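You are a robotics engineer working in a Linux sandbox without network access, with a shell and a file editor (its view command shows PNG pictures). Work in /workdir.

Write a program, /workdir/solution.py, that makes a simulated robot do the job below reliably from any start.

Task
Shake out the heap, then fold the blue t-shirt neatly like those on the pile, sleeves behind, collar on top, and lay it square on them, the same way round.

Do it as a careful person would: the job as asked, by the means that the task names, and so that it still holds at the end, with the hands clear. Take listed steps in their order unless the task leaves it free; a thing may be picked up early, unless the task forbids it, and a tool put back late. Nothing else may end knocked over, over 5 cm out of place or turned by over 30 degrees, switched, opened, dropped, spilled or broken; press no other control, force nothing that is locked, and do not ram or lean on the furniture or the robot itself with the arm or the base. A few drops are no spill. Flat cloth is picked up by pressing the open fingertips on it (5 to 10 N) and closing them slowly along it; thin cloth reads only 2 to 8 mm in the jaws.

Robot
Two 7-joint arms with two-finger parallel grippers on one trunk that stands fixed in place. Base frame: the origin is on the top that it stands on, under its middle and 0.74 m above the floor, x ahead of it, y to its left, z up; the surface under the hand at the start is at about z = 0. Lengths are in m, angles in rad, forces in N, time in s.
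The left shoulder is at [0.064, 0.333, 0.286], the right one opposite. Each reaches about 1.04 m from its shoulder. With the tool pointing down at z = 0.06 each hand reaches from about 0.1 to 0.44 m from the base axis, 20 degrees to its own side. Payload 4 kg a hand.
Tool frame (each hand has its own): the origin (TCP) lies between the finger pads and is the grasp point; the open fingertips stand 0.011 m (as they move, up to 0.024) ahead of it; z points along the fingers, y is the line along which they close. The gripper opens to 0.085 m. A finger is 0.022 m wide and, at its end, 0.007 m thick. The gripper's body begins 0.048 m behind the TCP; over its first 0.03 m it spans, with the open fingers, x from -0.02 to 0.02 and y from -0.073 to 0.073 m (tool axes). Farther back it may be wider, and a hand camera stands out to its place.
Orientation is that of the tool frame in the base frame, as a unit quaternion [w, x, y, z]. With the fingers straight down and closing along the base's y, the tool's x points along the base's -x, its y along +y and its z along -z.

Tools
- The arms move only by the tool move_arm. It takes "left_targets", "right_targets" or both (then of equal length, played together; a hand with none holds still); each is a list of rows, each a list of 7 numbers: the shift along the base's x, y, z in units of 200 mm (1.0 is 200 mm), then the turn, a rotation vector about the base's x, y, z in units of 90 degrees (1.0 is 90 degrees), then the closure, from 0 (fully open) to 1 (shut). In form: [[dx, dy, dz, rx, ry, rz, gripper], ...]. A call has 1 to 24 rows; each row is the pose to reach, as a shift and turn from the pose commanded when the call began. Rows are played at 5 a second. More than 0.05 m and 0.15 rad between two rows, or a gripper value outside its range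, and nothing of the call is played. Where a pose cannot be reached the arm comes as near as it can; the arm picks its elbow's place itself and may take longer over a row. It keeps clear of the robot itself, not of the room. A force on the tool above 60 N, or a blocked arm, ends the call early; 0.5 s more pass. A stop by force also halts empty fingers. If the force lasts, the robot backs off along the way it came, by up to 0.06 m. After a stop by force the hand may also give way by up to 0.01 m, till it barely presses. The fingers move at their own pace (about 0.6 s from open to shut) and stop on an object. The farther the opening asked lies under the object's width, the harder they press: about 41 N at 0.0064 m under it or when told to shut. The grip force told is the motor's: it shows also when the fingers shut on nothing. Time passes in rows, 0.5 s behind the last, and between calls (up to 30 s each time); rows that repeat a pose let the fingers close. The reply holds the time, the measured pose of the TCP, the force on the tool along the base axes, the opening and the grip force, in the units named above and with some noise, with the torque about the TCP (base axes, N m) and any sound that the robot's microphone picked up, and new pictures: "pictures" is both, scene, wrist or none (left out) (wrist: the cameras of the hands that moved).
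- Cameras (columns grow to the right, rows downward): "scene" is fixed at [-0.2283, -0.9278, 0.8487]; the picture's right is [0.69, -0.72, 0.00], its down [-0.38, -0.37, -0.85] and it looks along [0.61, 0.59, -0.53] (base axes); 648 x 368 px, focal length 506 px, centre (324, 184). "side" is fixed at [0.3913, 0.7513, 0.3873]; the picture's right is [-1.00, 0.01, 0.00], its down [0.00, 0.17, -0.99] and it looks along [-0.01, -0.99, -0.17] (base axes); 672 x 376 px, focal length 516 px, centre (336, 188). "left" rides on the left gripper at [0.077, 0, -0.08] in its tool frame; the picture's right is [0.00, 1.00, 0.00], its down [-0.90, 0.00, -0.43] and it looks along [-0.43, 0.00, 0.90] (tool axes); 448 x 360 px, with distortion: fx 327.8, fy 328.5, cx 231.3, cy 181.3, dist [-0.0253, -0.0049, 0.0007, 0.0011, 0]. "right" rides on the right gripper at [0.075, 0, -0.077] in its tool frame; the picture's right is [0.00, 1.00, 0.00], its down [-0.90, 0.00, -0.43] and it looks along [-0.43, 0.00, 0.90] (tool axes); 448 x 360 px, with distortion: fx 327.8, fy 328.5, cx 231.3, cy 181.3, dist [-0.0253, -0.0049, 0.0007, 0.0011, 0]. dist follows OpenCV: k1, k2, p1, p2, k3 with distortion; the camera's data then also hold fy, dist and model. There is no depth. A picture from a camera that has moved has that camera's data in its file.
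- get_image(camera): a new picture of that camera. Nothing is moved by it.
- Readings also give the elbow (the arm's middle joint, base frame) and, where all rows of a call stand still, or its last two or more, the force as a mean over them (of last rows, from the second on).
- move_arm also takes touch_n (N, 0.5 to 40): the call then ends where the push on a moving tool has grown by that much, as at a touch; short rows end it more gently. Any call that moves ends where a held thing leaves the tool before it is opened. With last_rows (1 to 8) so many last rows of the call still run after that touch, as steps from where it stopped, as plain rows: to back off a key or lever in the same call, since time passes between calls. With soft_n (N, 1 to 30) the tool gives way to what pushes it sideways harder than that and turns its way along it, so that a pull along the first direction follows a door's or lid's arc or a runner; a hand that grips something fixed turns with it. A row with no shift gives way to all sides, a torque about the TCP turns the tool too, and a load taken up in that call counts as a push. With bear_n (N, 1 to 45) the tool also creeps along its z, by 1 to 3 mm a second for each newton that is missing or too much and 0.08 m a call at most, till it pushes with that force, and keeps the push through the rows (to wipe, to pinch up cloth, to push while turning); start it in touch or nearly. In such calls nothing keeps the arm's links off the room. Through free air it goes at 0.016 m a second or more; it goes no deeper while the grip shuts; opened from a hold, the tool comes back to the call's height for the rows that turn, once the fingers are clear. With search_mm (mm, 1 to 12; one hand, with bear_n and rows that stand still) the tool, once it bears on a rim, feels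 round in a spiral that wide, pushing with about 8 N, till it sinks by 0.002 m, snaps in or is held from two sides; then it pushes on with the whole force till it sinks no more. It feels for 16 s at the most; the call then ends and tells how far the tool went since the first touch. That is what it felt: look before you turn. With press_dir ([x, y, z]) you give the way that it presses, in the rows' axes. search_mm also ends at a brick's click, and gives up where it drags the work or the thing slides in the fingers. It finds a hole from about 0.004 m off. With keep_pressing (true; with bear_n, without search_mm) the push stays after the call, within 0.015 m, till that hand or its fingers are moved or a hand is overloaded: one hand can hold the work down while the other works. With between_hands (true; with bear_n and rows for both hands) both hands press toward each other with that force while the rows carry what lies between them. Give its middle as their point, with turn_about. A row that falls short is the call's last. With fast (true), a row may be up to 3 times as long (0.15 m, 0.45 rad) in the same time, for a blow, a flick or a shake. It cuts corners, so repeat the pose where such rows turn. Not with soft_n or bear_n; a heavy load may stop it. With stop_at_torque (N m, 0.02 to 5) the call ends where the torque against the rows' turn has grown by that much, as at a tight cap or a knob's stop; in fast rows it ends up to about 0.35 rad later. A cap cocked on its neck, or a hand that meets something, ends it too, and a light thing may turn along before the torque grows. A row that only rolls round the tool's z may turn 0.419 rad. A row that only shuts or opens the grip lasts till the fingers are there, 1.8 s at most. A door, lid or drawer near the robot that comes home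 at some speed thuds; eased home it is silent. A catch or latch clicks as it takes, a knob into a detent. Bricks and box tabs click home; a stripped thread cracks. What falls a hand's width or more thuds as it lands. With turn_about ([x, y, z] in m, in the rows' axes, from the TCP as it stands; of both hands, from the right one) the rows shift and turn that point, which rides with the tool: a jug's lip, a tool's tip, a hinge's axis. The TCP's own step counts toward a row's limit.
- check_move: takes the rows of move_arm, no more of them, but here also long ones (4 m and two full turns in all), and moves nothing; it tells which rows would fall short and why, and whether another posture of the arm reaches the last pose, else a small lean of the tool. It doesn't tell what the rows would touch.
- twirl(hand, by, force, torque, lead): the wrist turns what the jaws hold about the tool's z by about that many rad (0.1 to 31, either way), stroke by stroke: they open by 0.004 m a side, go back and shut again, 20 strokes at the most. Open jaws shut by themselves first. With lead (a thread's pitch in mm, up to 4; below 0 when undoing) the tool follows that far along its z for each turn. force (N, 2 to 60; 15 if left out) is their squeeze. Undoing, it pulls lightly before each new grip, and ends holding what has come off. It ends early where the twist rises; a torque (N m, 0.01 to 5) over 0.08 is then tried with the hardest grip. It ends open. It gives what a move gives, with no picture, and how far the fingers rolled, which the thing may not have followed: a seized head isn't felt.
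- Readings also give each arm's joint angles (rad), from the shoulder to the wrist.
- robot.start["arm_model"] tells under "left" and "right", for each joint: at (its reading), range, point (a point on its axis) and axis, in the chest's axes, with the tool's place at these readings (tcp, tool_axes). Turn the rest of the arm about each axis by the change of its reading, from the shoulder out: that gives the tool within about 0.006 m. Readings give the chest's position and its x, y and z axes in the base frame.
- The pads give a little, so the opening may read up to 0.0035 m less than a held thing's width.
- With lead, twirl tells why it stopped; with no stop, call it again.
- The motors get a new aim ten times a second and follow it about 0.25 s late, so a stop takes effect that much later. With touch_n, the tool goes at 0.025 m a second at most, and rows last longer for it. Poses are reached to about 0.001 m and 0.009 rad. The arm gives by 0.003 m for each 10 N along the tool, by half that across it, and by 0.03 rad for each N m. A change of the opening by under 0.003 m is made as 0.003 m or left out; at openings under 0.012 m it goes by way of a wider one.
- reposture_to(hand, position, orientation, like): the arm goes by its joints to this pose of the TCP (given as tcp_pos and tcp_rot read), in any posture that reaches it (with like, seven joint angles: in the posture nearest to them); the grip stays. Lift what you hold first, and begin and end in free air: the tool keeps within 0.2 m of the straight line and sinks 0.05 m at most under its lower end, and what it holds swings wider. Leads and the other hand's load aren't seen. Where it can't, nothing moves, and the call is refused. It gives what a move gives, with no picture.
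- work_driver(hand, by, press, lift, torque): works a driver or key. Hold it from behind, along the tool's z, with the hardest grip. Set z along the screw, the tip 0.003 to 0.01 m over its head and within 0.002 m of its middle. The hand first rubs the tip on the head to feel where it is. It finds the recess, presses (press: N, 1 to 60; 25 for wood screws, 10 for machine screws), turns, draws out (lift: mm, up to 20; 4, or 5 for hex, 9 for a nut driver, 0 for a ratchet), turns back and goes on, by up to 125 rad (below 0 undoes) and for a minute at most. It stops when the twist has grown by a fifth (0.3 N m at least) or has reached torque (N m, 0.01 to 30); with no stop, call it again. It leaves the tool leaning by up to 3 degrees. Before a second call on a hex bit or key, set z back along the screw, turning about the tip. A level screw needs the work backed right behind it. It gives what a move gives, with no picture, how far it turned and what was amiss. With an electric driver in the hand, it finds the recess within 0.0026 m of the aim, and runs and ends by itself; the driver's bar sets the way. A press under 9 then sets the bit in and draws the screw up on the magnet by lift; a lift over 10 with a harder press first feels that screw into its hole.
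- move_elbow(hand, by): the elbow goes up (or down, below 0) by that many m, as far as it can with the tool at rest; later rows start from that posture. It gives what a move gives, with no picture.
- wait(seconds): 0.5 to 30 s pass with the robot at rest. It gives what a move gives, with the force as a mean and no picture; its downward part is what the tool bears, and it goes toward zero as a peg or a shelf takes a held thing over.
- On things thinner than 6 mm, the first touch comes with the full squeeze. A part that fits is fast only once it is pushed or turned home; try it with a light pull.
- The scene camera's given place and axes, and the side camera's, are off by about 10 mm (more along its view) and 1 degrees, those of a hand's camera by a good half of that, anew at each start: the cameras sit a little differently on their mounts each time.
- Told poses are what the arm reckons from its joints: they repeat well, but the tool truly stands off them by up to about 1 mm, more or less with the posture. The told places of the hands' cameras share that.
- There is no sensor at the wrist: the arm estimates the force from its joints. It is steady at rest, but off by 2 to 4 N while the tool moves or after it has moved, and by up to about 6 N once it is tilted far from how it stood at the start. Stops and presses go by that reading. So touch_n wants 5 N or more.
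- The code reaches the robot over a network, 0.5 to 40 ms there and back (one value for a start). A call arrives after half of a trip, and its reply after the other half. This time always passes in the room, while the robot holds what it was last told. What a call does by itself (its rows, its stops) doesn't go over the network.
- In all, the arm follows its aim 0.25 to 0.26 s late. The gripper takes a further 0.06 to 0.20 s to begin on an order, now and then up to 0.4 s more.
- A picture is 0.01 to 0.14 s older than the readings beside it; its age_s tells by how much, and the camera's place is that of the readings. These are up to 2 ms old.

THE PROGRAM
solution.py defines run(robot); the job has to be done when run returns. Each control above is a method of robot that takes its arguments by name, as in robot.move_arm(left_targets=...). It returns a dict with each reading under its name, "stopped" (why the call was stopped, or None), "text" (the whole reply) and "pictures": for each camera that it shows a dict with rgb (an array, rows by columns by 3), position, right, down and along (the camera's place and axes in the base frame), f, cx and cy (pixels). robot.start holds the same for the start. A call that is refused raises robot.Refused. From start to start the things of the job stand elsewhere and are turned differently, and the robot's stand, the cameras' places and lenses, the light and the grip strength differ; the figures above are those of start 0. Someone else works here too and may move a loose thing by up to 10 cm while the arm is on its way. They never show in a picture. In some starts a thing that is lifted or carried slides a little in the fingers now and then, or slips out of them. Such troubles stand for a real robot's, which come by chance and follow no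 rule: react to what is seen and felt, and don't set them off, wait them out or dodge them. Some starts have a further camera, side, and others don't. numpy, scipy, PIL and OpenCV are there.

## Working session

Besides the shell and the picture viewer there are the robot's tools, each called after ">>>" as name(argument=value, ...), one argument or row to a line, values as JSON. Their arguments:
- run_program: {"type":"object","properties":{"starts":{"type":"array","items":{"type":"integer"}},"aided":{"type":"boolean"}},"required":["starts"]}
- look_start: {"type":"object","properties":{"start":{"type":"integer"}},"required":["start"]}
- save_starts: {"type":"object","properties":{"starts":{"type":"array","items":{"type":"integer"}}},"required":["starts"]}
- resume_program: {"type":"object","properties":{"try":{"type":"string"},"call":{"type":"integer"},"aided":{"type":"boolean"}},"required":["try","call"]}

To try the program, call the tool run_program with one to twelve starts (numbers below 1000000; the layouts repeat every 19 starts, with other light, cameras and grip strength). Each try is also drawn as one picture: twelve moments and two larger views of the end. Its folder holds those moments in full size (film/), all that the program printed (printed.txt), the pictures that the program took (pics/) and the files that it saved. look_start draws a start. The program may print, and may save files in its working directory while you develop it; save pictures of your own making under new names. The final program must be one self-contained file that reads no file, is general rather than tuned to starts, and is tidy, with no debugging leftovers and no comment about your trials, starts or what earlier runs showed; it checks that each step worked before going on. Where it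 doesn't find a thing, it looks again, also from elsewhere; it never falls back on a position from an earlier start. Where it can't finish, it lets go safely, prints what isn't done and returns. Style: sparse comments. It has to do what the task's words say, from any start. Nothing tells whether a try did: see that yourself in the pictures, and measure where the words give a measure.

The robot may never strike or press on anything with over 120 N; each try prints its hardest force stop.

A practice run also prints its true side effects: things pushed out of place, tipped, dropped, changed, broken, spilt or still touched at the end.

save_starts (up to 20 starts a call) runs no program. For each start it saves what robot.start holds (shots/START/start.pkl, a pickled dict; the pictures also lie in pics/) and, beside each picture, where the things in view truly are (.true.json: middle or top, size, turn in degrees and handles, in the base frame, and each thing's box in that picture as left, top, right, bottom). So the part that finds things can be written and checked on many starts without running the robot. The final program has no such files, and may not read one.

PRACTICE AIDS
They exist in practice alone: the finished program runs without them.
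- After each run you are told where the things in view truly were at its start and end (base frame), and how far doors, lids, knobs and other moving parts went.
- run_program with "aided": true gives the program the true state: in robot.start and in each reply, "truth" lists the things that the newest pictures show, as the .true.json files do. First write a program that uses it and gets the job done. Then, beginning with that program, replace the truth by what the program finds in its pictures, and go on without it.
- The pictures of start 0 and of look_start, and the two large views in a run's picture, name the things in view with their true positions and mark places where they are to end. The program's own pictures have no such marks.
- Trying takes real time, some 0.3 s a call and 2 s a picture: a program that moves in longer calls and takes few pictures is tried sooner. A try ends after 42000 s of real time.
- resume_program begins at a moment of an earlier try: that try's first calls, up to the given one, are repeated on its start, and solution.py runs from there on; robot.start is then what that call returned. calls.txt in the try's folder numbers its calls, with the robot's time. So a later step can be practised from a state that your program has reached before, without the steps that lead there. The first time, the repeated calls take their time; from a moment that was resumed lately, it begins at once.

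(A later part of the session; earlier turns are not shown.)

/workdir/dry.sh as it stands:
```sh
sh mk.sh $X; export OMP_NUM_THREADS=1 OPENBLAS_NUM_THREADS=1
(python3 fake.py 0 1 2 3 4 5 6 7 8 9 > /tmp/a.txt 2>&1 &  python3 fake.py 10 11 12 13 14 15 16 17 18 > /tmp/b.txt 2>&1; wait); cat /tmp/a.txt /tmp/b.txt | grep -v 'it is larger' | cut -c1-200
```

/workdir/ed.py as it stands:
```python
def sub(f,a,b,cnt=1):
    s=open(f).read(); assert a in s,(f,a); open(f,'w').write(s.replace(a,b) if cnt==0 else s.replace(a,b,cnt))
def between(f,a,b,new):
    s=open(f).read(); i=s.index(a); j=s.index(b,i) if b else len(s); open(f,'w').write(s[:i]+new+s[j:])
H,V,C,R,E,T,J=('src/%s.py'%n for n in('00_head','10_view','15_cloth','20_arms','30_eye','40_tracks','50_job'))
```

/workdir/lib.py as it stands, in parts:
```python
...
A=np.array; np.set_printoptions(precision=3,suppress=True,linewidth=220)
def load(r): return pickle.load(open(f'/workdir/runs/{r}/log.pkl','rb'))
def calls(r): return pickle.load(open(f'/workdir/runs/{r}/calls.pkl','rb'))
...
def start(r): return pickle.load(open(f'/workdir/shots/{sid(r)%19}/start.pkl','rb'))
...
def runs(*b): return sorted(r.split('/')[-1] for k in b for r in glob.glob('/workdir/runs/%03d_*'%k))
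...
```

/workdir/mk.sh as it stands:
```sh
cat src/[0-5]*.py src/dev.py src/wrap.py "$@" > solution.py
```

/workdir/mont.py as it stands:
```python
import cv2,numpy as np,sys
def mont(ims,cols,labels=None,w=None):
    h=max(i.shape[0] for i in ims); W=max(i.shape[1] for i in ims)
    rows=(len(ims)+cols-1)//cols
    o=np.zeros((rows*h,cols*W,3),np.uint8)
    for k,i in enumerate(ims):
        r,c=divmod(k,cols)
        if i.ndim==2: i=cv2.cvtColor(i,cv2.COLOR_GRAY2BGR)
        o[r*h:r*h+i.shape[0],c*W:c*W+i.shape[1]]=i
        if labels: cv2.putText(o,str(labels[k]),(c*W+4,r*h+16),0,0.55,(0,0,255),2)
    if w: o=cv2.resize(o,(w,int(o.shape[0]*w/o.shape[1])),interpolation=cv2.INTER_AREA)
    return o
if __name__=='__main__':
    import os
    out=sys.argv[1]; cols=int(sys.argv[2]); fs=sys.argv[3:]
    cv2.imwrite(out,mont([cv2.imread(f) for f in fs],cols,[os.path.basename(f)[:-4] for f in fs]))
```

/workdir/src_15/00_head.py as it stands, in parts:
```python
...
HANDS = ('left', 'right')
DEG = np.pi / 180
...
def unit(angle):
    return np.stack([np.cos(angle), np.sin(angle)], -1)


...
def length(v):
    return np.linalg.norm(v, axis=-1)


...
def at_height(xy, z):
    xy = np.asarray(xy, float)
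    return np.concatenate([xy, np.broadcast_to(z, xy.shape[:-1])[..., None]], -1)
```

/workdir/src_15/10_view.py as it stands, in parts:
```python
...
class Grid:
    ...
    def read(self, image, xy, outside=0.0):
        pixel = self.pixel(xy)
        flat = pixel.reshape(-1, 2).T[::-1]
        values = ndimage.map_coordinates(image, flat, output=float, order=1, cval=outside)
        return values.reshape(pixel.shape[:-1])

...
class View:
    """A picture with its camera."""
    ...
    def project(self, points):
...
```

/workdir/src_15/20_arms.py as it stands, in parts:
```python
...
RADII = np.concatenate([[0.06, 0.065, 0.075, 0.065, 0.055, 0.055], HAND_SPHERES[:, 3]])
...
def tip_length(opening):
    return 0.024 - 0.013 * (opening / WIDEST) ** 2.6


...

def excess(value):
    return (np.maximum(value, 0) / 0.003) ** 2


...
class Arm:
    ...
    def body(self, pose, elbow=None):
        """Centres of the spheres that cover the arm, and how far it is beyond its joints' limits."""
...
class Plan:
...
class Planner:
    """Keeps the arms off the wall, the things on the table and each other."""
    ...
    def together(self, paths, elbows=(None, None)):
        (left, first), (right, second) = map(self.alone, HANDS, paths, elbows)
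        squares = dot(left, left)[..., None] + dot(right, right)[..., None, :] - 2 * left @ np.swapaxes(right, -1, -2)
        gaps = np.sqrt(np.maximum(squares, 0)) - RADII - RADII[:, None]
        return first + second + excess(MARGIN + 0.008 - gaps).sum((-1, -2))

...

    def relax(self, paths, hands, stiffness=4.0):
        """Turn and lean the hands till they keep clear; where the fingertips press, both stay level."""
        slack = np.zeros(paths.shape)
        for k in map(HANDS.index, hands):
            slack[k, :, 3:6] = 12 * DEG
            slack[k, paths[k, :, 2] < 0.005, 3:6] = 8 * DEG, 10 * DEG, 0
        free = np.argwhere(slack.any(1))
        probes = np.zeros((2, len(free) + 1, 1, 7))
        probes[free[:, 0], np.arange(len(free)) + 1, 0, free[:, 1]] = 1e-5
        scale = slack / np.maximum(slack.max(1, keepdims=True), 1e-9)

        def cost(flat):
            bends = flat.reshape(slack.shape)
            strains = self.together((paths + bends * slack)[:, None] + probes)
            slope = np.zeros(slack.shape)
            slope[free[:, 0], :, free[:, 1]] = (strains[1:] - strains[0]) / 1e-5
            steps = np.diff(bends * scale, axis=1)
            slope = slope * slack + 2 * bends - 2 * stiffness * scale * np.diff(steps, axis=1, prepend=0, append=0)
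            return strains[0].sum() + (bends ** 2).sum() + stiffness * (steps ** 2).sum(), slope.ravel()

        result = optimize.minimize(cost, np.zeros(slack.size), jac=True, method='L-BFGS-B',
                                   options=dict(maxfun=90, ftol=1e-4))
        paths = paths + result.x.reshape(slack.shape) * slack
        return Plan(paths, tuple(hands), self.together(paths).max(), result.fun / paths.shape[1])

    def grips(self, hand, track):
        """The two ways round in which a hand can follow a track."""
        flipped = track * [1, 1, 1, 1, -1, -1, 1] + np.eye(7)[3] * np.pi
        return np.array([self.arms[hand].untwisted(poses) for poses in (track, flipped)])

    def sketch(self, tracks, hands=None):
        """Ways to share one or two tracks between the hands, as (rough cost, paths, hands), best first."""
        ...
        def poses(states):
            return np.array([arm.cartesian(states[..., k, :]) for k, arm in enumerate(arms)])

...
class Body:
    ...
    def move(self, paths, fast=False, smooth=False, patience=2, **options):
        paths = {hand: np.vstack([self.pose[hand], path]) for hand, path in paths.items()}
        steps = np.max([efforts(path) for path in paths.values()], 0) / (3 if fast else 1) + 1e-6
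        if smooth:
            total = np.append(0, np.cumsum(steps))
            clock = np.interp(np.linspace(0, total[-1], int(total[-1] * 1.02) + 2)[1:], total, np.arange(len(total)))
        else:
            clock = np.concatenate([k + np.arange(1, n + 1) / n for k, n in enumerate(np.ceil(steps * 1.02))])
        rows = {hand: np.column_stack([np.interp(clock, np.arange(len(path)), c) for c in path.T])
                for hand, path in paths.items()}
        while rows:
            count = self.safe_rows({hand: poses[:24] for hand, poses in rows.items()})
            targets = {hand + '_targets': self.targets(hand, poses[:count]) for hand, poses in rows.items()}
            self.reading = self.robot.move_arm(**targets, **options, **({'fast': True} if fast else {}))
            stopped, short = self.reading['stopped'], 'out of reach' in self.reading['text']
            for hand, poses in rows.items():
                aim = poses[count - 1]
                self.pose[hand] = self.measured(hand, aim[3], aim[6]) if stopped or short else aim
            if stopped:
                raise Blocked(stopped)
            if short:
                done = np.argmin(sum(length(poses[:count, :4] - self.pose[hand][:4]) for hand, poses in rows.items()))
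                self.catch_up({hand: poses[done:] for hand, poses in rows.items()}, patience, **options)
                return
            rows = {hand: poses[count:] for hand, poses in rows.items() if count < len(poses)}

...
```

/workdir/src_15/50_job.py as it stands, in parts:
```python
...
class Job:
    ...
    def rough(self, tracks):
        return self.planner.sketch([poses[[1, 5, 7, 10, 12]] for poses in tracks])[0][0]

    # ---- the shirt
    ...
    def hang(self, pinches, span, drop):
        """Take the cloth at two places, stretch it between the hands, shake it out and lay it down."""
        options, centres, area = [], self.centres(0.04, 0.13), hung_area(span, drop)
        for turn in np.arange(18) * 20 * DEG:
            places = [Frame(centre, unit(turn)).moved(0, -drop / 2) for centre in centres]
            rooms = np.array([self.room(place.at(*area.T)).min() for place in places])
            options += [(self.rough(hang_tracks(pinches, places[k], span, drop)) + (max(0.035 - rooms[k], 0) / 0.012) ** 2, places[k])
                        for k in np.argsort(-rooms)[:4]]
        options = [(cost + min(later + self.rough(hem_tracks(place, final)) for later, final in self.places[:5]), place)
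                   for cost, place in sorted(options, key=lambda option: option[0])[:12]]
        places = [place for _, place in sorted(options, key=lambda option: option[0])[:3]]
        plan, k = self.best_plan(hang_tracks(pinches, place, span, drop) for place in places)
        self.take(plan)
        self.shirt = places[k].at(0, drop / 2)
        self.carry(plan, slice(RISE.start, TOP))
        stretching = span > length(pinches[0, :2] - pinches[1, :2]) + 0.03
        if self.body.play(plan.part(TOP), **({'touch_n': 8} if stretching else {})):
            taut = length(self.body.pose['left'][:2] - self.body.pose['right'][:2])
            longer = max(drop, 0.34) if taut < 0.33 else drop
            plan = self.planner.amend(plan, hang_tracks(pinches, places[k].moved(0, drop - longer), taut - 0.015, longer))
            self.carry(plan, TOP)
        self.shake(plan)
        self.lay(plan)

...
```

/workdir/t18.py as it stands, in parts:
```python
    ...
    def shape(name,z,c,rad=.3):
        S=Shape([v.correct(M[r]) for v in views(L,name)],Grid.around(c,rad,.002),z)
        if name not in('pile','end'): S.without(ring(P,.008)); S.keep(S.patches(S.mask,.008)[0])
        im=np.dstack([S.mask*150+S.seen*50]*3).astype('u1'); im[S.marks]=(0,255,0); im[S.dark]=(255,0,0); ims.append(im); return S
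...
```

```bash
cd /workdir; grep -h "robot's body" runs/*/log.txt | cut -c1-420 | awk '!s[$0]++' | head -40
```

```text
#9 t=23.7 move_arm r12 2.4s/72 | l [0.434 0.09  0.123] F[ 0  0 -1] w0.0040 q[0.7 0.5 0.  1.8 0.2 0.8 2.1] | r [ 0.036 -0.     0.145] F[1 0 0] w0.0036 q[ 1.3  0.4 -0.1  2.  -0.3  0.9  2.1]  right hand out of reach, approached as far as the arm can: row 9 (row 9: the arm would meet the robot's body; short by 0.034 m and 0.07 rad)
check left hand would fall short: row 2, 3 (row 2: the arm would meet the robot's body; short by 0.006 m and 0.0 rad; no clear posture reaches the last pose from here)
#54 t=105.2 move_arm r18 9.9s/25 | l [-0.196 -0.086  0.226] F[2 2 0] w0.0137 q[ 1.5  1.3 -2.   1.5  1.4  2.  -0.1] | r [ 0.281 -0.109  0.431] F[ 1  0 -2] w0.0844 q[ 0.4  0.  -0.4  1.4 -0.   1.7  2.4]  left hand out of reach, approached as far as the arm can: row 17 (row 17: the arm would meet the robot's body; short by 0.036 m and 0.07 rad)
#57 t=107.5 move_arm r13 1.4s/3 | l [-0.195 -0.086  0.227] F[2 2 0] w0.0108 q[ 1.5  1.3 -1.9  1.5  1.4  2.  -0.1] | r [ 0.27  -0.108  0.431] F[ 2  2 -2] w0.0844 q[ 0.4  0.  -0.4  1.5 -0.   1.7  2.2]  left hand out of reach, approached as far as the arm can: row 1 (row 1: the arm would meet the robot's body; short by 0.044 m and 0.14 rad)
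#141 t=235.3 move_arm r9 2.7s/7 | l [-0.205 -0.107  0.257] F[1 1 1] w0.0131 q[ 1.7  1.1 -1.8  1.3  1.3  2.   0.2] | r [ 0.34  -0.485  0.303] F[ 1  2 -2] w0.0821 q[-2.6  0.2 -2.2  2.   0.1  1.   0.2]  left hand out of reach, approached as far as the arm can: row 3 (row 3: the arm would meet the robot's body; short by 0.016 m and 0.087 rad)
#145 t=238.4 move_arm r10 1.3s/4 | l [-0.205 -0.107  0.257] F[1 1 1] w0.0044 q[ 1.7  1.1 -1.8  1.3  1.3  2.   0.2] | r [ 0.338 -0.479  0.304] F[ 0  1 -3] w0.0669 q[-2.6  0.2 -2.2  2.   0.1  1.   0.3]  left hand out of reach, approached as far as the arm can: row 1 (row 1: the arm would meet the robot's body; short by 0.04 m and 0.14 rad)
#66 t=96.5 move_arm r3 1.3s/30 | l [ 0.113 -0.231  0.026] F[2 0 1] w0.0401 q[ 1.3  0.9 -0.2  1.4  0.3  0.8  1.5] | r [ 0.366 -0.235  0.027] F[ 2 -1  4] w0.0405 q[0.4 0.6 0.1 2.3 0.  0.3 2.7] stopped in row 3 (left hand): the arm was blocked (arm near the robot's body); the commanded pose is now the measured one left hand out of reach, approached as far as the arm can: row 3 (row 3: the arm would meet the robot's body
#29 t=63.1 move_arm r14 2.7s/67 | l [0.432 0.095 0.123] F[-2  1  2] w0.0036 q[0.7 0.5 0.  1.9 0.3 0.7 2. ] | r [0.033 0.011 0.139] F[ 0  1 -1] w0.0040 q[ 1.1  0.5 -0.4  1.9 -0.1  1.   2. ]  right hand out of reach, approached as far as the arm can: row 11 (row 11: the arm would meet the robot's body; short by 0.025 m and 0.052 rad)
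#31 t=64.7 move_arm r4 0.7s/21 | l [0.432 0.094 0.123] F[-1  0  0] w0.0036 q[ 0.7  0.5 -0.   1.9  0.3  0.7  2. ] | r [0.033 0.011 0.139] F[0 1 0] w0.0040 q[ 1.1  0.5 -0.4  1.9 -0.1  1.   2. ]  right hand out of reach, approached as far as the arm can: row 1 (row 1: the arm would meet the robot's body; short by 0.025 m and 0.052 rad)
#34 t=67.8 move_arm r4 0.8s/17 | l [0.432 0.094 0.123] F[-1  1  0] w0.0036 q[ 0.7  0.5 -0.   1.9  0.3  0.7  2. ] | r [0.033 0.011 0.139] F[ 0  0 -2] w0.0040 q[ 1.3  0.5 -0.1  1.9 -0.3  1.   2.2]  right hand out of reach, approached as far as the arm can: row 1 (row 1: the arm would meet the robot's body; short by 0.025 m and 0.052 rad)
#28 t=63.1 move_arm r13 2.5s/70 | l [ 0.007 -0.07   0.262] F[ 2  0 -1] w0.0036 q[ 1.3  0.3 -0.4  1.6  0.   1.2  2. ] | r [ 0.379 -0.26   0.246] F[-1  0  1] w0.0036 q[0.3 0.1 0.  1.9 0.  1.1 2.4]  left hand out of reach, approached as far as the arm can: row 6 (row 6: the arm would meet the robot's body; short by 0.028 m and 0.0 rad)
#31 t=66.8 move_arm r8 0.7s/17 | l [ 0.008 -0.069  0.261] F[ 1 -1 -1] w0.0036 q[ 1.6  0.3 -0.1  1.7 -0.1  1.2  2.1] | r [ 0.379 -0.259  0.245] F[0 0 0] w0.0036 q[0.3 0.1 0.  2.  0.  1.1 2.4]  left hand out of reach, approached as far as the arm can: row 1 (row 1: the arm would meet the robot's body; short by 0.025 m and 0.0 rad)
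#34 t=69.1 move_arm r8 0.8s/17 | l [ 0.008 -0.069  0.261] F[ 1 -1 -1] w0.0036 q[ 1.6  0.3 -0.1  1.7 -0.1  1.2  2.1] | r [ 0.379 -0.259  0.245] F[0 0 1] w0.0036 q[0.3 0.1 0.  2.  0.  1.1 2.4]  left hand out of reach, approached as far as the arm can: row 1 (row 1: the arm would meet the robot's body; short by 0.025 m and 0.0 rad)
```

```bash
cd /workdir; cat > t33.py <<'EOF'
from lib import *
# gaps of the model to the posts at the poses where the robot refused to go on, and the least gaps that it accepted
def pose_of(read,h,arm):
    t=Rotation.from_quat(np.roll(read[h+'_tcp_rot'],-1)); w=float(np.clip(read[h+'_grip_width'],0,.085))
    y,p,r=(t*Rotation.from_euler('x',np.pi)).as_euler('ZYX'); return A([*(read[h+'_tcp_pos']+t.apply([0,0,tip_length(w)])),y,p,r,w])
out=[]
for r in runs(12,13,14,15):
    try: C=calls(r)
    except Exception: continue
    P=Planner(start(r))
    for n,(name,kw,rd) in enumerate(C):
        if 'left_tcp_pos' not in rd: continue
        for h in HANDS:
            q=pose_of(rd,h,P.arms[h]); c,_=P.arms[h].body(q,A(rd[h+'_elbow']))
            x,y,z=np.moveaxis(c[2:,None,:],-1,0); po=P.posts[2:]
            g=np.maximum(np.hypot(x-po[:,0],y-po[:,1])-po[:,2],z-po[:,3])-RADII[2:,None]
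            i,j=np.unravel_index(g.argmin(),g.shape)
            bad="robot's body" in rd['text'] and h+' hand out' in rd['text']
            if bad or g.min()<.025: out.append((g.min(),bad,r,n,h,i+2,j,c[i+2],q))
for o in sorted(out,key=lambda o:o[0])[:60]: print('%.3f'%o[0],*o[1:])
print([ '%.3f'%o[0] for o in out if o[1]])
EOF
python3 t33.py
```

```text
-0.038 False 015_start606 25 left 11 3 [-0.053 -0.031  0.523] [ 0.005 -0.067  0.4    2.602 -0.123  0.007  0.004]
-0.038 True 015_start606 21 left 11 3 [-0.053 -0.031  0.36 ] [ 0.005 -0.067  0.237  2.602 -0.123  0.007  0.004]
-0.038 False 015_start606 22 left 11 3 [-0.053 -0.031  0.36 ] [ 0.006 -0.067  0.237  2.602 -0.123  0.007  0.004]
-0.038 False 015_start606 23 left 11 3 [-0.053 -0.031  0.36 ] [ 0.006 -0.067  0.237  2.602 -0.123  0.007  0.004]
-0.038 True 015_start606 24 left 11 3 [-0.053 -0.031  0.36 ] [ 0.006 -0.067  0.237  2.602 -0.123  0.007  0.004]
-0.038 True 015_start606 18 left 11 3 [-0.054 -0.033  0.361] [ 0.004 -0.069  0.238  2.6   -0.121  0.005  0.004]
-0.037 False 015_start606 20 left 11 3 [-0.054 -0.033  0.361] [ 0.005 -0.069  0.238  2.602 -0.123  0.007  0.004]
-0.037 False 015_start606 19 left 11 3 [-0.053 -0.033  0.361] [ 0.005 -0.069  0.238  2.602 -0.123  0.007  0.004]
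-0.034 False 012_start200 79 left 2 3 [-0.009  0.059  0.6  ] [ 0.191 -0.055  0.008 -0.858 -0.419 -0.001  0.061]
-0.032 False 012_start200 80 left 2 3 [-0.011  0.065  0.604] [ 0.192 -0.056  0.008 -0.853 -0.426 -0.003  0.007]
-0.026 True 015_start590 19 right 11 2 [-0.015  0.011  0.252] [ 0.025  0.007  0.116 -2.945 -0.357  0.107  0.004]
-0.026 False 015_start590 20 right 11 2 [-0.015  0.011  0.252] [ 0.025  0.007  0.117 -2.944 -0.356  0.103  0.004]
-0.026 True 015_start590 21 right 11 2 [-0.015  0.011  0.252] [ 0.025  0.007  0.117 -2.944 -0.356  0.103  0.004]
-0.026 False 015_start590 22 right 11 2 [-0.015  0.011  0.252] [ 0.025  0.007  0.117 -2.944 -0.356  0.103  0.004]
-0.026 True 015_start590 24 right 11 2 [-0.014  0.011  0.252] [ 0.026  0.007  0.117 -2.945 -0.353  0.1    0.004]
-0.026 False 015_start590 23 right 11 2 [-0.014  0.01   0.252] [ 0.026  0.007  0.117 -2.943 -0.356  0.099  0.004]
-0.021 False 015_start590 25 right 11 2 [-0.016  0.011  0.257] [ 0.025  0.008  0.124 -2.945 -0.353  0.1    0.04 ]
-0.018 False 013_start207 23 right 2 3 [-0.102 -0.111  0.606] [-0.32   0.206  0.36   2.095 -0.304 -0.248  0.085]
-0.016 False 013_start207 27 right 2 3 [-0.12  -0.108  0.595] [-0.32   0.206  0.4    2.096 -0.3   -0.25   0.04 ]
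-0.016 False 015_start597 66 left 2 3 [ 0.028 -0.016  0.523] [ 0.251 -0.364  0.1   -1.194 -0.357  0.088  0.006]
-0.015 False 013_start207 24 right 2 3 [-0.106 -0.113  0.606] [-0.32   0.205  0.369  2.095 -0.304 -0.248  0.04 ]
-0.012 False 015_start590 26 right 11 3 [-0.015  0.011  0.291] [ 0.026  0.007  0.157 -2.945 -0.353  0.1    0.04 ]
-0.009 False 013_start207 25 right 2 3 [-0.118 -0.116  0.601] [-0.322  0.195  0.407  2.096 -0.301 -0.247  0.04 ]
-0.009 False 013_start207 26 right 2 3 [-0.118 -0.116  0.601] [-0.322  0.194  0.407  2.096 -0.304 -0.248  0.04 ]
-0.007 False 014_start571 54 right 3 3 [ 0.028 -0.009  0.675] [ 0.035  0.198  0.409  0.525 -0.063 -0.011  0.003]
-0.007 False 013_start240 40 right 2 3 [-0.15  -0.105  0.573] [-0.282  0.184  0.474  0.52  -0.296  0.27   0.041]
-0.006 False 013_start240 39 right 2 3 [-0.149 -0.106  0.574] [-0.282  0.184  0.473  0.52  -0.297  0.267  0.041]
-0.006 False 014_start571 55 right 3 3 [ 0.029 -0.008  0.674] [ 0.034  0.199  0.408  0.527 -0.063 -0.011  0.003]
-0.005 False 014_start586 106 left 3 3 [0.026 0.028 0.524] [ 0.139 -0.137  0.027 -0.697 -0.389  0.032  0.005]
-0.004 False 013_start207 22 right 2 3 [-0.125 -0.119  0.599] [-0.348  0.174  0.36   1.967 -0.298 -0.212  0.085]
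-0.004 False 015_start606 28 left 3 3 [ 0.028 -0.028  0.512] [-0.012 -0.078  0.035 -0.571  0.201  0.191  0.04 ]
-0.004 False 013_start240 38 right 2 3 [-0.152 -0.107  0.573] [-0.283  0.179  0.468  0.526 -0.302  0.25   0.041]
-0.004 False 015_start606 29 left 3 3 [0.031 0.005 0.57 ] [-0.011 -0.079  0.13  -0.573  0.2    0.189  0.04 ]
-0.003 False 012_start210 74 left 2 3 [-0.007  0.1    0.632] [ 0.149  0.106  0.011 -1.118 -0.001  0.351  0.005]
-0.003 False 015_start590 34 right 3 3 [ 0.032 -0.009  0.674] [ 0.033  0.198  0.407  0.54  -0.075 -0.014  0.004]
-0.002 False 015_start606 27 left 2 3 [0.037 0.038 0.588] [-0.001 -0.084  0.029 -0.577  0.177  0.187  0.004]
-0.002 False 014_start586 107 left 3 3 [0.029 0.03  0.526] [ 0.136 -0.135  0.03  -0.705 -0.381  0.033  0.041]
-0.001 False 015_start590 35 right 3 3 [ 0.033 -0.01   0.675] [ 0.034  0.198  0.408  0.538 -0.077 -0.015  0.004]
0.001 False 015_start606 57 right 16 1 [0.052 0.032 0.125] [ 0.045  0.017  0.099 -0.189  0.146 -0.21   0.004]
0.001 False 015_start606 58 right 16 1 [0.052 0.032 0.125] [ 0.045  0.017  0.099 -0.189  0.148 -0.206  0.004]
0.001 False 015_start606 59 right 16 1 [0.052 0.033 0.125] [ 0.045  0.018  0.099 -0.189  0.146 -0.212  0.004]
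0.002 False 014_start582 99 left 2 3 [0.046 0.017 0.566] [ 0.237 -0.109  0.008  0.256 -0.473 -0.008  0.06 ]
0.003 False 013_start240 36 right 3 3 [-0.187 -0.069  0.653] [-0.282  0.184  0.44   0.526 -0.301  0.248  0.085]
0.003 False 014_start582 100 left 2 3 [0.047 0.019 0.569] [ 0.238 -0.11   0.008  0.252 -0.472 -0.003  0.008]
0.004 False 012_start210 75 left 2 3 [-0.004  0.107  0.637] [ 0.149  0.106  0.018 -1.117 -0.     0.349  0.03 ]
0.005 False 013_start224 23 right 5 3 [0.025 0.033 0.759] [ 0.058  0.034  0.44  -0.002 -0.102  0.002  0.085]
0.006 False 013_start240 37 right 2 3 [-0.13  -0.128  0.602] [-0.281  0.185  0.45   0.524 -0.303  0.248  0.041]
0.006 False 014_start572 101 left 12 1 [ 0.032 -0.067  0.132] [ 0.055 -0.087  0.003 -0.762  0.158  0.008  0.04 ]
0.006 False 013_start238 49 left 12 1 [ 0.032 -0.067  0.132] [ 0.054 -0.087  0.004 -0.762  0.162  0.006  0.041]
0.007 False 013_start201 65 left 12 1 [ 0.032 -0.068  0.132] [ 0.055 -0.088  0.003 -0.76   0.158  0.008  0.04 ]
0.007 False 015_start606 61 right 13 1 [0.056 0.072 0.11 ] [ 0.056  0.089  0.019 -0.182  0.028 -0.287  0.036]
0.007 False 014_start572 56 left 12 1 [ 0.032 -0.068  0.132] [ 0.054 -0.088  0.003 -0.761  0.161  0.005  0.04 ]
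0.008 False 013_start270 67 left 12 1 [ 0.06  -0.068  0.131] [ 0.084 -0.087  0.003 -0.776  0.159  0.024  0.04 ]
0.009 False 015_start606 99 left 12 1 [ 0.063 -0.068  0.132] [ 0.087 -0.088  0.004 -0.77   0.155  0.019  0.04 ]
0.009 False 012_start195 8 left 5 3 [0.033 0.014 0.729] [ 0.042  0.111  0.41  -1.65   0.296  0.005  0.   ]
0.009 False 015_start598 28 left 12 1 [ 0.06  -0.069  0.132] [ 0.085 -0.089  0.003 -0.776  0.152  0.027  0.041]
0.009 False 012_start195 11 left 5 3 [0.033 0.013 0.729] [ 0.043  0.111  0.41  -1.653  0.298  0.005  0.   ]
0.009 False 012_start195 13 left 5 3 [0.033 0.013 0.729] [ 0.043  0.111  0.41  -1.653  0.298  0.005  0.   ]
0.009 False 012_start195 14 left 5 3 [0.033 0.013 0.729] [ 0.043  0.111  0.41  -1.653  0.298  0.005  0.   ]
0.009 False 012_start195 9 left 5 3 [0.033 0.014 0.729] [ 0.043  0.111  0.41  -1.653  0.298  0.005  0.   ]
['0.094', '-0.026', '-0.026', '-0.026', '-0.038', '-0.038', '-0.038']
```

```bash
cd /workdir; cat > /tmp/m.py <<'EOF'
from lib import *
ims=[];lab=[]
for k in range(19):
    S=pickle.load(open(f'shots/{k}/start.pkl','rb'))
    for cam in('scene','side'):
        if cam not in S['pictures']: continue
        v=View(S['pictures'][cam]); q3=A([-.02,0,.2]); q=v.project(q3)
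        if not(40<q[0]<v.rgb.shape[1]-40 and 40<q[1]<v.rgb.shape[0]-40): continue
        R=.27*v.focal[0]/np.linalg.norm(q3-v.position); s=220/R
        im=cv2.warpAffine(v.rgb[:,:,::-1].copy(),np.array([[s,0,220-s*q[0]],[0,s,220-s*q[1]]]),(440,440),flags=cv2.INTER_CUBIC)
        for x,y,r,t in Planner(S).posts[2:]:
            t=min(t,.45)
            for z in (t,):
                p=(v.project(at_height(A([x,y])+r*unit(np.arange(24)*15*DEG),z))-q)*s+220
                cv2.polylines(im,[p.astype(np.int32)],True,(0,255,255),1)
        ims.append(im); lab.append('%d %s %s'%(k,cam,v.position.round(1)))
cv2.imwrite('v/a.png',mont(ims[:8],4,lab[:8]))
EOF
PYTHONPATH=. python3 /tmp/m.py
```

```text
Traceback (most recent call last):
  File "/tmp/m.py", line 1, in <module>
    from lib import *
  File "/workdir/lib.py", line 2, in <module>
    exec(''.join(open(f).read() for f in sorted(glob.glob('/workdir/src/[0-5]*.py'))))
    ~~~~^^^^^^^^^^^^^^^^^^^^^^^^^^^^^^^^^^^^^^^^^^^^^^^^^^^^^^^^^^^^^^^^^^^^^^^^^^^^^^
  File "<string>", line 6, in <module>
ModuleNotFoundError: No module named 'cv2'
```

View /workdir/v/a.png

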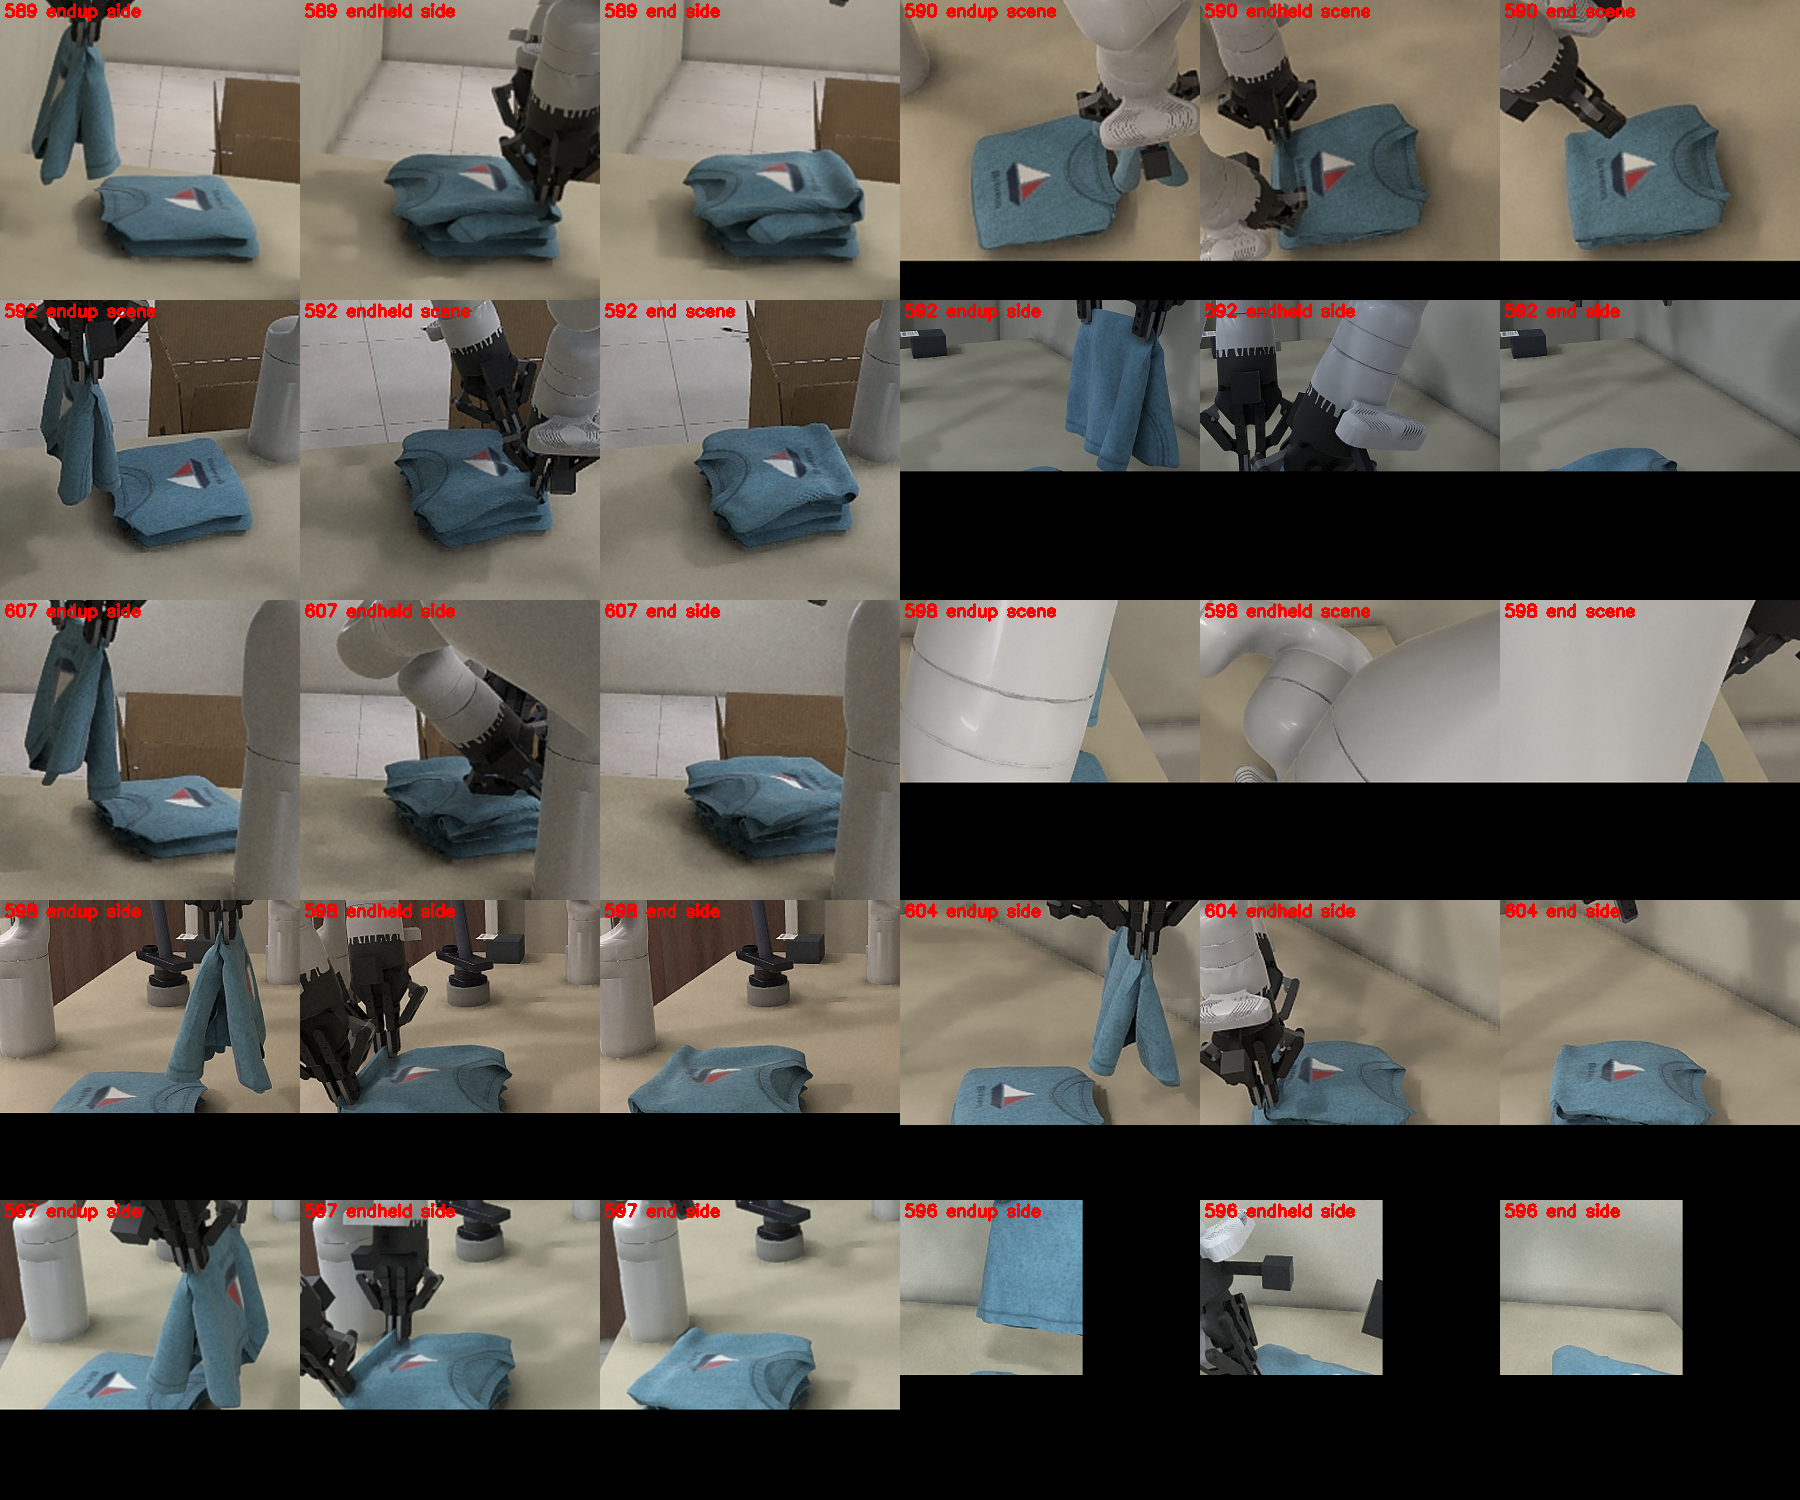

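```bash
cd /workdir; cat > e9.py <<'EOF'
from ed import *
between(R,"    def relax(self, paths","    def grips(self",'''    def relax(self, paths, hands, stiffness=4.0):
        """Turn and lean the hands till they keep clear; where the fingertips press, both stay level."""
        slack = np.zeros(paths.shape)
        for k in map(HANDS.index, hands):
            slack[k, :, 3:6] = 12 * DEG
            slack[k, paths[k, :, 2] < 0.005, 3:6] = 8 * DEG, 10 * DEG, 0
        free = np.argwhere(slack.any(1))
        probes = np.zeros((2, len(free) + 1, 1, 7))
        probes[free[:, 0], np.arange(len(free)) + 1, 0, free[:, 1]] = 1e-5
        scale = slack / np.maximum(slack.max(1, keepdims=True), 1e-9)
        mix = blend(subdivide(length(np.diff(paths[..., :3], axis=1)).max(0) / 0.07 + 1e-6, start=True), paths.shape[1])

        def cost(flat):
            bends = flat.reshape(slack.shape)
            strains = self.together((mix @ (paths + bends * slack))[:, None] + probes)
            slope = np.zeros(slack.shape)
            slope[free[:, 0], :, free[:, 1]] = (strains[1:] - strains[0]) @ mix / 1e-5
            steps = np.diff(bends * scale, axis=1)
            slope = slope * slack + 2 * bends - 2 * stiffness * scale * np.diff(steps, axis=1, prepend=0, append=0)
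            return strains[0].sum() + (bends ** 2).sum() + stiffness * (steps ** 2).sum(), slope.ravel()

        result = optimize.minimize(cost, np.zeros(slack.size), jac=True, method='L-BFGS-B',
                                   options=dict(maxfun=90, ftol=1e-4))
        paths = paths + result.x.reshape(slack.shape) * slack
        return Plan(paths, tuple(hands), self.together(mix @ paths).max(), result.fun / paths.shape[1])

''')
sub(R,"blend(subdivide(length(np.diff(paths[..., :3], axis=1)).max(0) / 0.07 + 1e-6, start=True), paths.shape[1])","blend(np.append(0, subdivide(length(np.diff(paths[..., :3], axis=1)).max(0) / 0.07)), paths.shape[1])")
sub(R,"def excess(value):",'''def subdivide(steps):
    """Moments along a path, counted in its poses, that cut each step into so many parts, rounded up."""
    return np.concatenate([k + np.arange(1, n + 1) / n for k, n in enumerate(np.ceil(steps + 1e-6))])


def blend(clock, count):
    """The weights that give the poses of a path at such moments."""
    return np.maximum(1 - np.abs(np.subtract.outer(clock, np.arange(count))), 0)


def excess(value):''')
sub(R,"""            clock = np.concatenate([k + np.arange(1, n + 1) / n for k, n in enumerate(np.ceil(steps * 1.02))])
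        rows = {hand: np.column_stack([np.interp(clock, np.arange(len(path)), c) for c in path.T])
                for hand, path in paths.items()}
""","""            clock = subdivide(steps * 1.02)
        rows = {hand: blend(clock, len(path)) @ path for hand, path in paths.items()}
""")
sub(J,"""        return self.planner.sketch([poses[[1, 5, 7, 10, 12]] for poses in tracks])[0][0]
""","""        mix = blend([1, 5, 7, 9.5, 10, 10.5, 12], len(tracks[0]))
        return self.planner.sketch([mix @ poses for poses in tracks])[0][0]
""")
sub(J,"places = [place for _, place in sorted(options, key=lambda option: option[0])[:3]]","places = [place for _, place in sorted(options, key=lambda option: option[0])[:6]]")
EOF
python3 e9.py && sh dry.sh; for r in runs/015*; do echo $r $(grep PLACES $r/log.txt | cut -c1-60); done; grep -n -A12 'ACTION end' runs/015_start596/log.txt | cut -c1-200; sed -n '112,122p' runs/015_start596/calls.txt | cut -c1-150
```

```text
0 0 sim 165 s cpu 12 {'gap': (0.019, 105), 'rep': 11} ['0.0', '0.0', '0.0', '0.8', '0.2']
1 1 sim 136 s cpu 7 {'rep': 3, 'gap': (0.01, 91), 'lwall': (0.104, 39)} ['0.8', '3.9', '0.0', '0.0', '0.0']
2 2 sim 143 s cpu 7 {'rep': 6, 'gap': (0.015, 96)} ['0.4', '0.5', '0.0', '0.0', '0.1']
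3 3 sim 154 s cpu 9 {'rep': 7, 'gap': (0.016, 51)} ['0.0', '0.1', '0.0', '0.0', '0.2']
4 4 sim 156 s cpu 10 {'rep': 4, 'gap': (0.019, 89), 'rj4': (0.01, 46), 'lwall': (0.103, 52)} ['0.0', '0.3', '0.0', '0.0', '0.2']
5 5 sim 140 s cpu 7 {'rep': 5, 'gap': (0.014, 87), 'lwall': (0.103, 31)} ['0.4', '0.4', '0.0', '0.0', '0.0']
Starting anew: the hands cannot follow the way that the cloth must go.
Starting anew: the hands cannot follow the way that the cloth must go.
Starting anew: the hands cannot follow the way that the cloth must go.
Starting anew: the hands cannot follow the way that the cloth must go.
Starting anew: the hands cannot follow the way that the cloth must go.
Starting anew: the hands cannot follow the way that the cloth must go.
Starting anew: the hands cannot follow the way that the cloth must go.
Starting anew: the hands cannot follow the way that the cloth must go.
Starting anew: the hands cannot follow the way that the cloth must go.
Starting anew: the hands cannot follow the way that the cloth must go.
Starting anew: the hands cannot follow the way that the cloth must go.
Starting anew: the hands cannot follow the way that the cloth must go.
Starting anew: the hands cannot follow the way that the cloth must go.
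Starting anew: the hands cannot follow the way that the cloth must go.
Starting anew: the hands cannot follow the way that the cloth must go.
Starting anew: the hands cannot follow the way that the cloth must go.
Stopped: the shirt does not come to lie open.
Not done: the shirt is not shaken out, folded or stacked.
6 6 sim 207 s cpu 51 {'rep': 23, 'gap': (0.059, 10)} []
7 7 sim 149 s cpu 10 {'rep': 7, 'gap': (0.018, 17), 'lwall': (0.104, 39)} ['0.0', '0.1', '0.0', '0.8', '0.1']
8 8 sim 153 s cpu 8 {'gap': (0.031, 101), 'rep': 11, 'lwall': (0.103, 82)} ['0.1', '1.1', '0.0', '0.1', '0.3']
9 9 sim 135 s cpu 6 {'gap': (0.012, 91), 'lwall': (0.102, 24), 'rep': 2} ['0.0', '0.3', '0.0', '0.0', '0.1']
10 10 sim 143 s cpu 7 {'rep': 6, 'gap': (0.012, 96), 'lwall': (0.108, 30), 'rj4': (0.0, 44)} ['0.3', '0.4', '0.0', '0.0', '0.2']
11 11 sim 135 s cpu 7 {'gap': (0.032, 16), 'lwall': (0.106, 16), 'rep': 3} ['0.0', '0.5', '0.0', '0.0', '0.1']
12 12 sim 164 s cpu 10 {'rep': 8, 'gap': (0.015, 53), 'lwall': (0.102, 69)} ['0.4', '0.2', '0.0', '0.0', '0.0']
13 13 sim 150 s cpu 9 {'gap': (0.007, 99), 'lwall': (0.102, 37), 'rep': 6, 'rj1': (0.01, 82)} ['0.0', '0.1', '0.0', '0.0', '0.0']
14 14 sim 139 s cpu 8 {'gap': (0.015, 92), 'lwall': (0.109, 19), 'rep': 3} ['0.0', '0.4', '0.0', '0.0', '0.2']
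15 15 sim 192 s cpu 13 {'gap': (0.073, 74), 'rep': 11} ['0.4', '0.1', '0.0', '0.1', '0.3']
16 16 sim 138 s cpu 8 {'rep': 4, 'gap': (0.012, 93)} ['0.0', '0.5', '0.0', '0.0', '0.1']
17 17 sim 132 s cpu 7 {'rep': 3, 'gap': (0.017, 17), 'lwall': (0.101, 28)} ['0.0', '0.4', '0.0', '0.0', '0.2']
18 18 sim 164 s cpu 12 {'gap': (0.024, 98), 'rep': 8} ['0.0', '0.1', '0.0', '0.1', '0.7']
runs/015_start589 PLACES cpu 6.2 [10. 10.] [('11.3', '[ 0.134 -0.01 ] -15.0'),
runs/015_start590 PLACES cpu 0.9 [10. 10.] [('18.0', '[ 0.356 -0.107] 120.0'),
runs/015_start592 PLACES cpu 3.9 [10. 10.] [('9.1', '[0.134 0.04 ] 15.0'), ('9
runs/015_start593 PLACES cpu 4.6 [-15. 10.] [('13.7', '[ 0.154 -0.196] 45.0')
runs/015_start596 PLACES cpu 5.6 [10. 20.] [('8.7', '[ 0.183 -0.024] -30.0'),
runs/015_start597 PLACES cpu 2.5 [10. 10.] [('15.0', '[0.183 0.066] -30.0'), (
runs/015_start598 PLACES cpu 1.3 [10. 10.] [('13.2', '[ 0.386 -0.137] 120.0'),
runs/015_start601 PLACES cpu 5.0 [10. 20.] [('11.1', '[ 0.34 -0.246] 105.0'),
runs/015_start604 PLACES cpu 6.7 [10. 30.] [('8.7', '[ 0.134 -0.01 ] -15.0'),
runs/015_start605 PLACES cpu 3.9 [10. 10.] [('11.8', '[ 0.184 -0.226] 45.0'),
runs/015_start606 PLACES cpu 2.3 [10. 10.] [('14.1', '[ 0.154 -0.196] 45.0'),
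runs/015_start607 PLACES cpu 7.2 [-40. 10.] [('16.8', '[0.183 0.036] -30.0'),
125:ACTION end
126-FRAME [ 0.192 -0.036] -29.5
127-#108 t=229.5 move_arm r9 3.2s/9 | l [0.235 0.197 0.433] F[0 0 0] w0.0000 q[ 0.8 -0.2  0.1  1.6  0.   1.7 -0. ] | r [ 0.481 -0.502  0.331] F[1 3 0] w0.0828 q[-0.4  0.2  0.2  1.6 -0.3  1.2  1.2] 
128-FIT PILE_OUTLINE [ 0.506 -0.485] 23.0 0.97
129-PILE cpu 0.1 [ 0.506 -0.485] 23.0 0.047176354680881015 [ 0.003 -0.     0.    -0.007  0.001  0.   ]
130-PLAN cpu 0.1 0 ('right', 'left') strain 0.9 cost 1.6
131-#110 t=234.2 move_arm r19 4.7s/11 | l [ 0.387 -0.069  0.136] F[-2 -1  2] w0.0500 q[ 0.6  0.6  0.   1.7 -0.7  0.9  1.9] | r [ 0.325 -0.177  0.14 ] F[1 1 0] w0.0500 q[ 1.1  0.2  0.8  2.4 -0.6  0.5 -
132-MOVED False
133-#113 t=235.3 reposture r0 1.1s/2 | l [ 0.387 -0.068  0.137] F[-2 -2  2] w0.0500 q[ 0.6  0.6  0.1  1.7 -0.7  0.9  2. ] 
134-#114 t=236.0 reposture r0 0.7s/1 | l [ 0.387 -0.068  0.136] F[-1 -2  2] w0.0500 q[ 0.6  0.6  0.1  1.7 -0.7  0.9  2. ] 
135-#115 t=237.9 move_arm r4 1.9s/15 | l [ 0.388 -0.069  0.027] F[-3  1 10] w0.0508 q[ 0.6  0.8  0.   1.8 -0.9  0.7  2.2] | r [ 0.325 -0.178  0.025] F[ 0 -1 17] w0.0512 q[ 0.   0.6 -0.5  2.5 -1.3 -0.2
136-#116 t=239.5 move_arm r1 1.6s/31 | l [ 0.389 -0.067  0.029] F[-2  0 10] w0.0068 q[ 0.6  0.8  0.   1.8 -0.9  0.7  2.2] | r [ 0.326 -0.177  0.029] F[ 2  3 16] w0.0060 q[ 0.   0.6 -0.5  2.5 -1.3 -0.2
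137-#117 t=242.9 move_arm r6 3.4s/68 | l [ 0.387 -0.066  0.226] F[-2  0 -1] w0.0064 q[ 0.7  0.5  0.1  1.6 -0.7  1.1  1.8] | r [ 0.326 -0.178  0.229] F[0 3 1] w0.0056 q[ 1.  -0.   0.6  2.2 -0.1  0.8 -2
112 234.3 s get_image
113 235.3 s reposture_to
114 236.0 s reposture_to
115 237.9 s move_arm
116 239.5 s move_arm
117 242.9 s move_arm
118 246.8 s move_arm
119 246.8 s get_image
120 246.9 s get_image
121 249.1 s move_arm
122 249.1 s get_image
```

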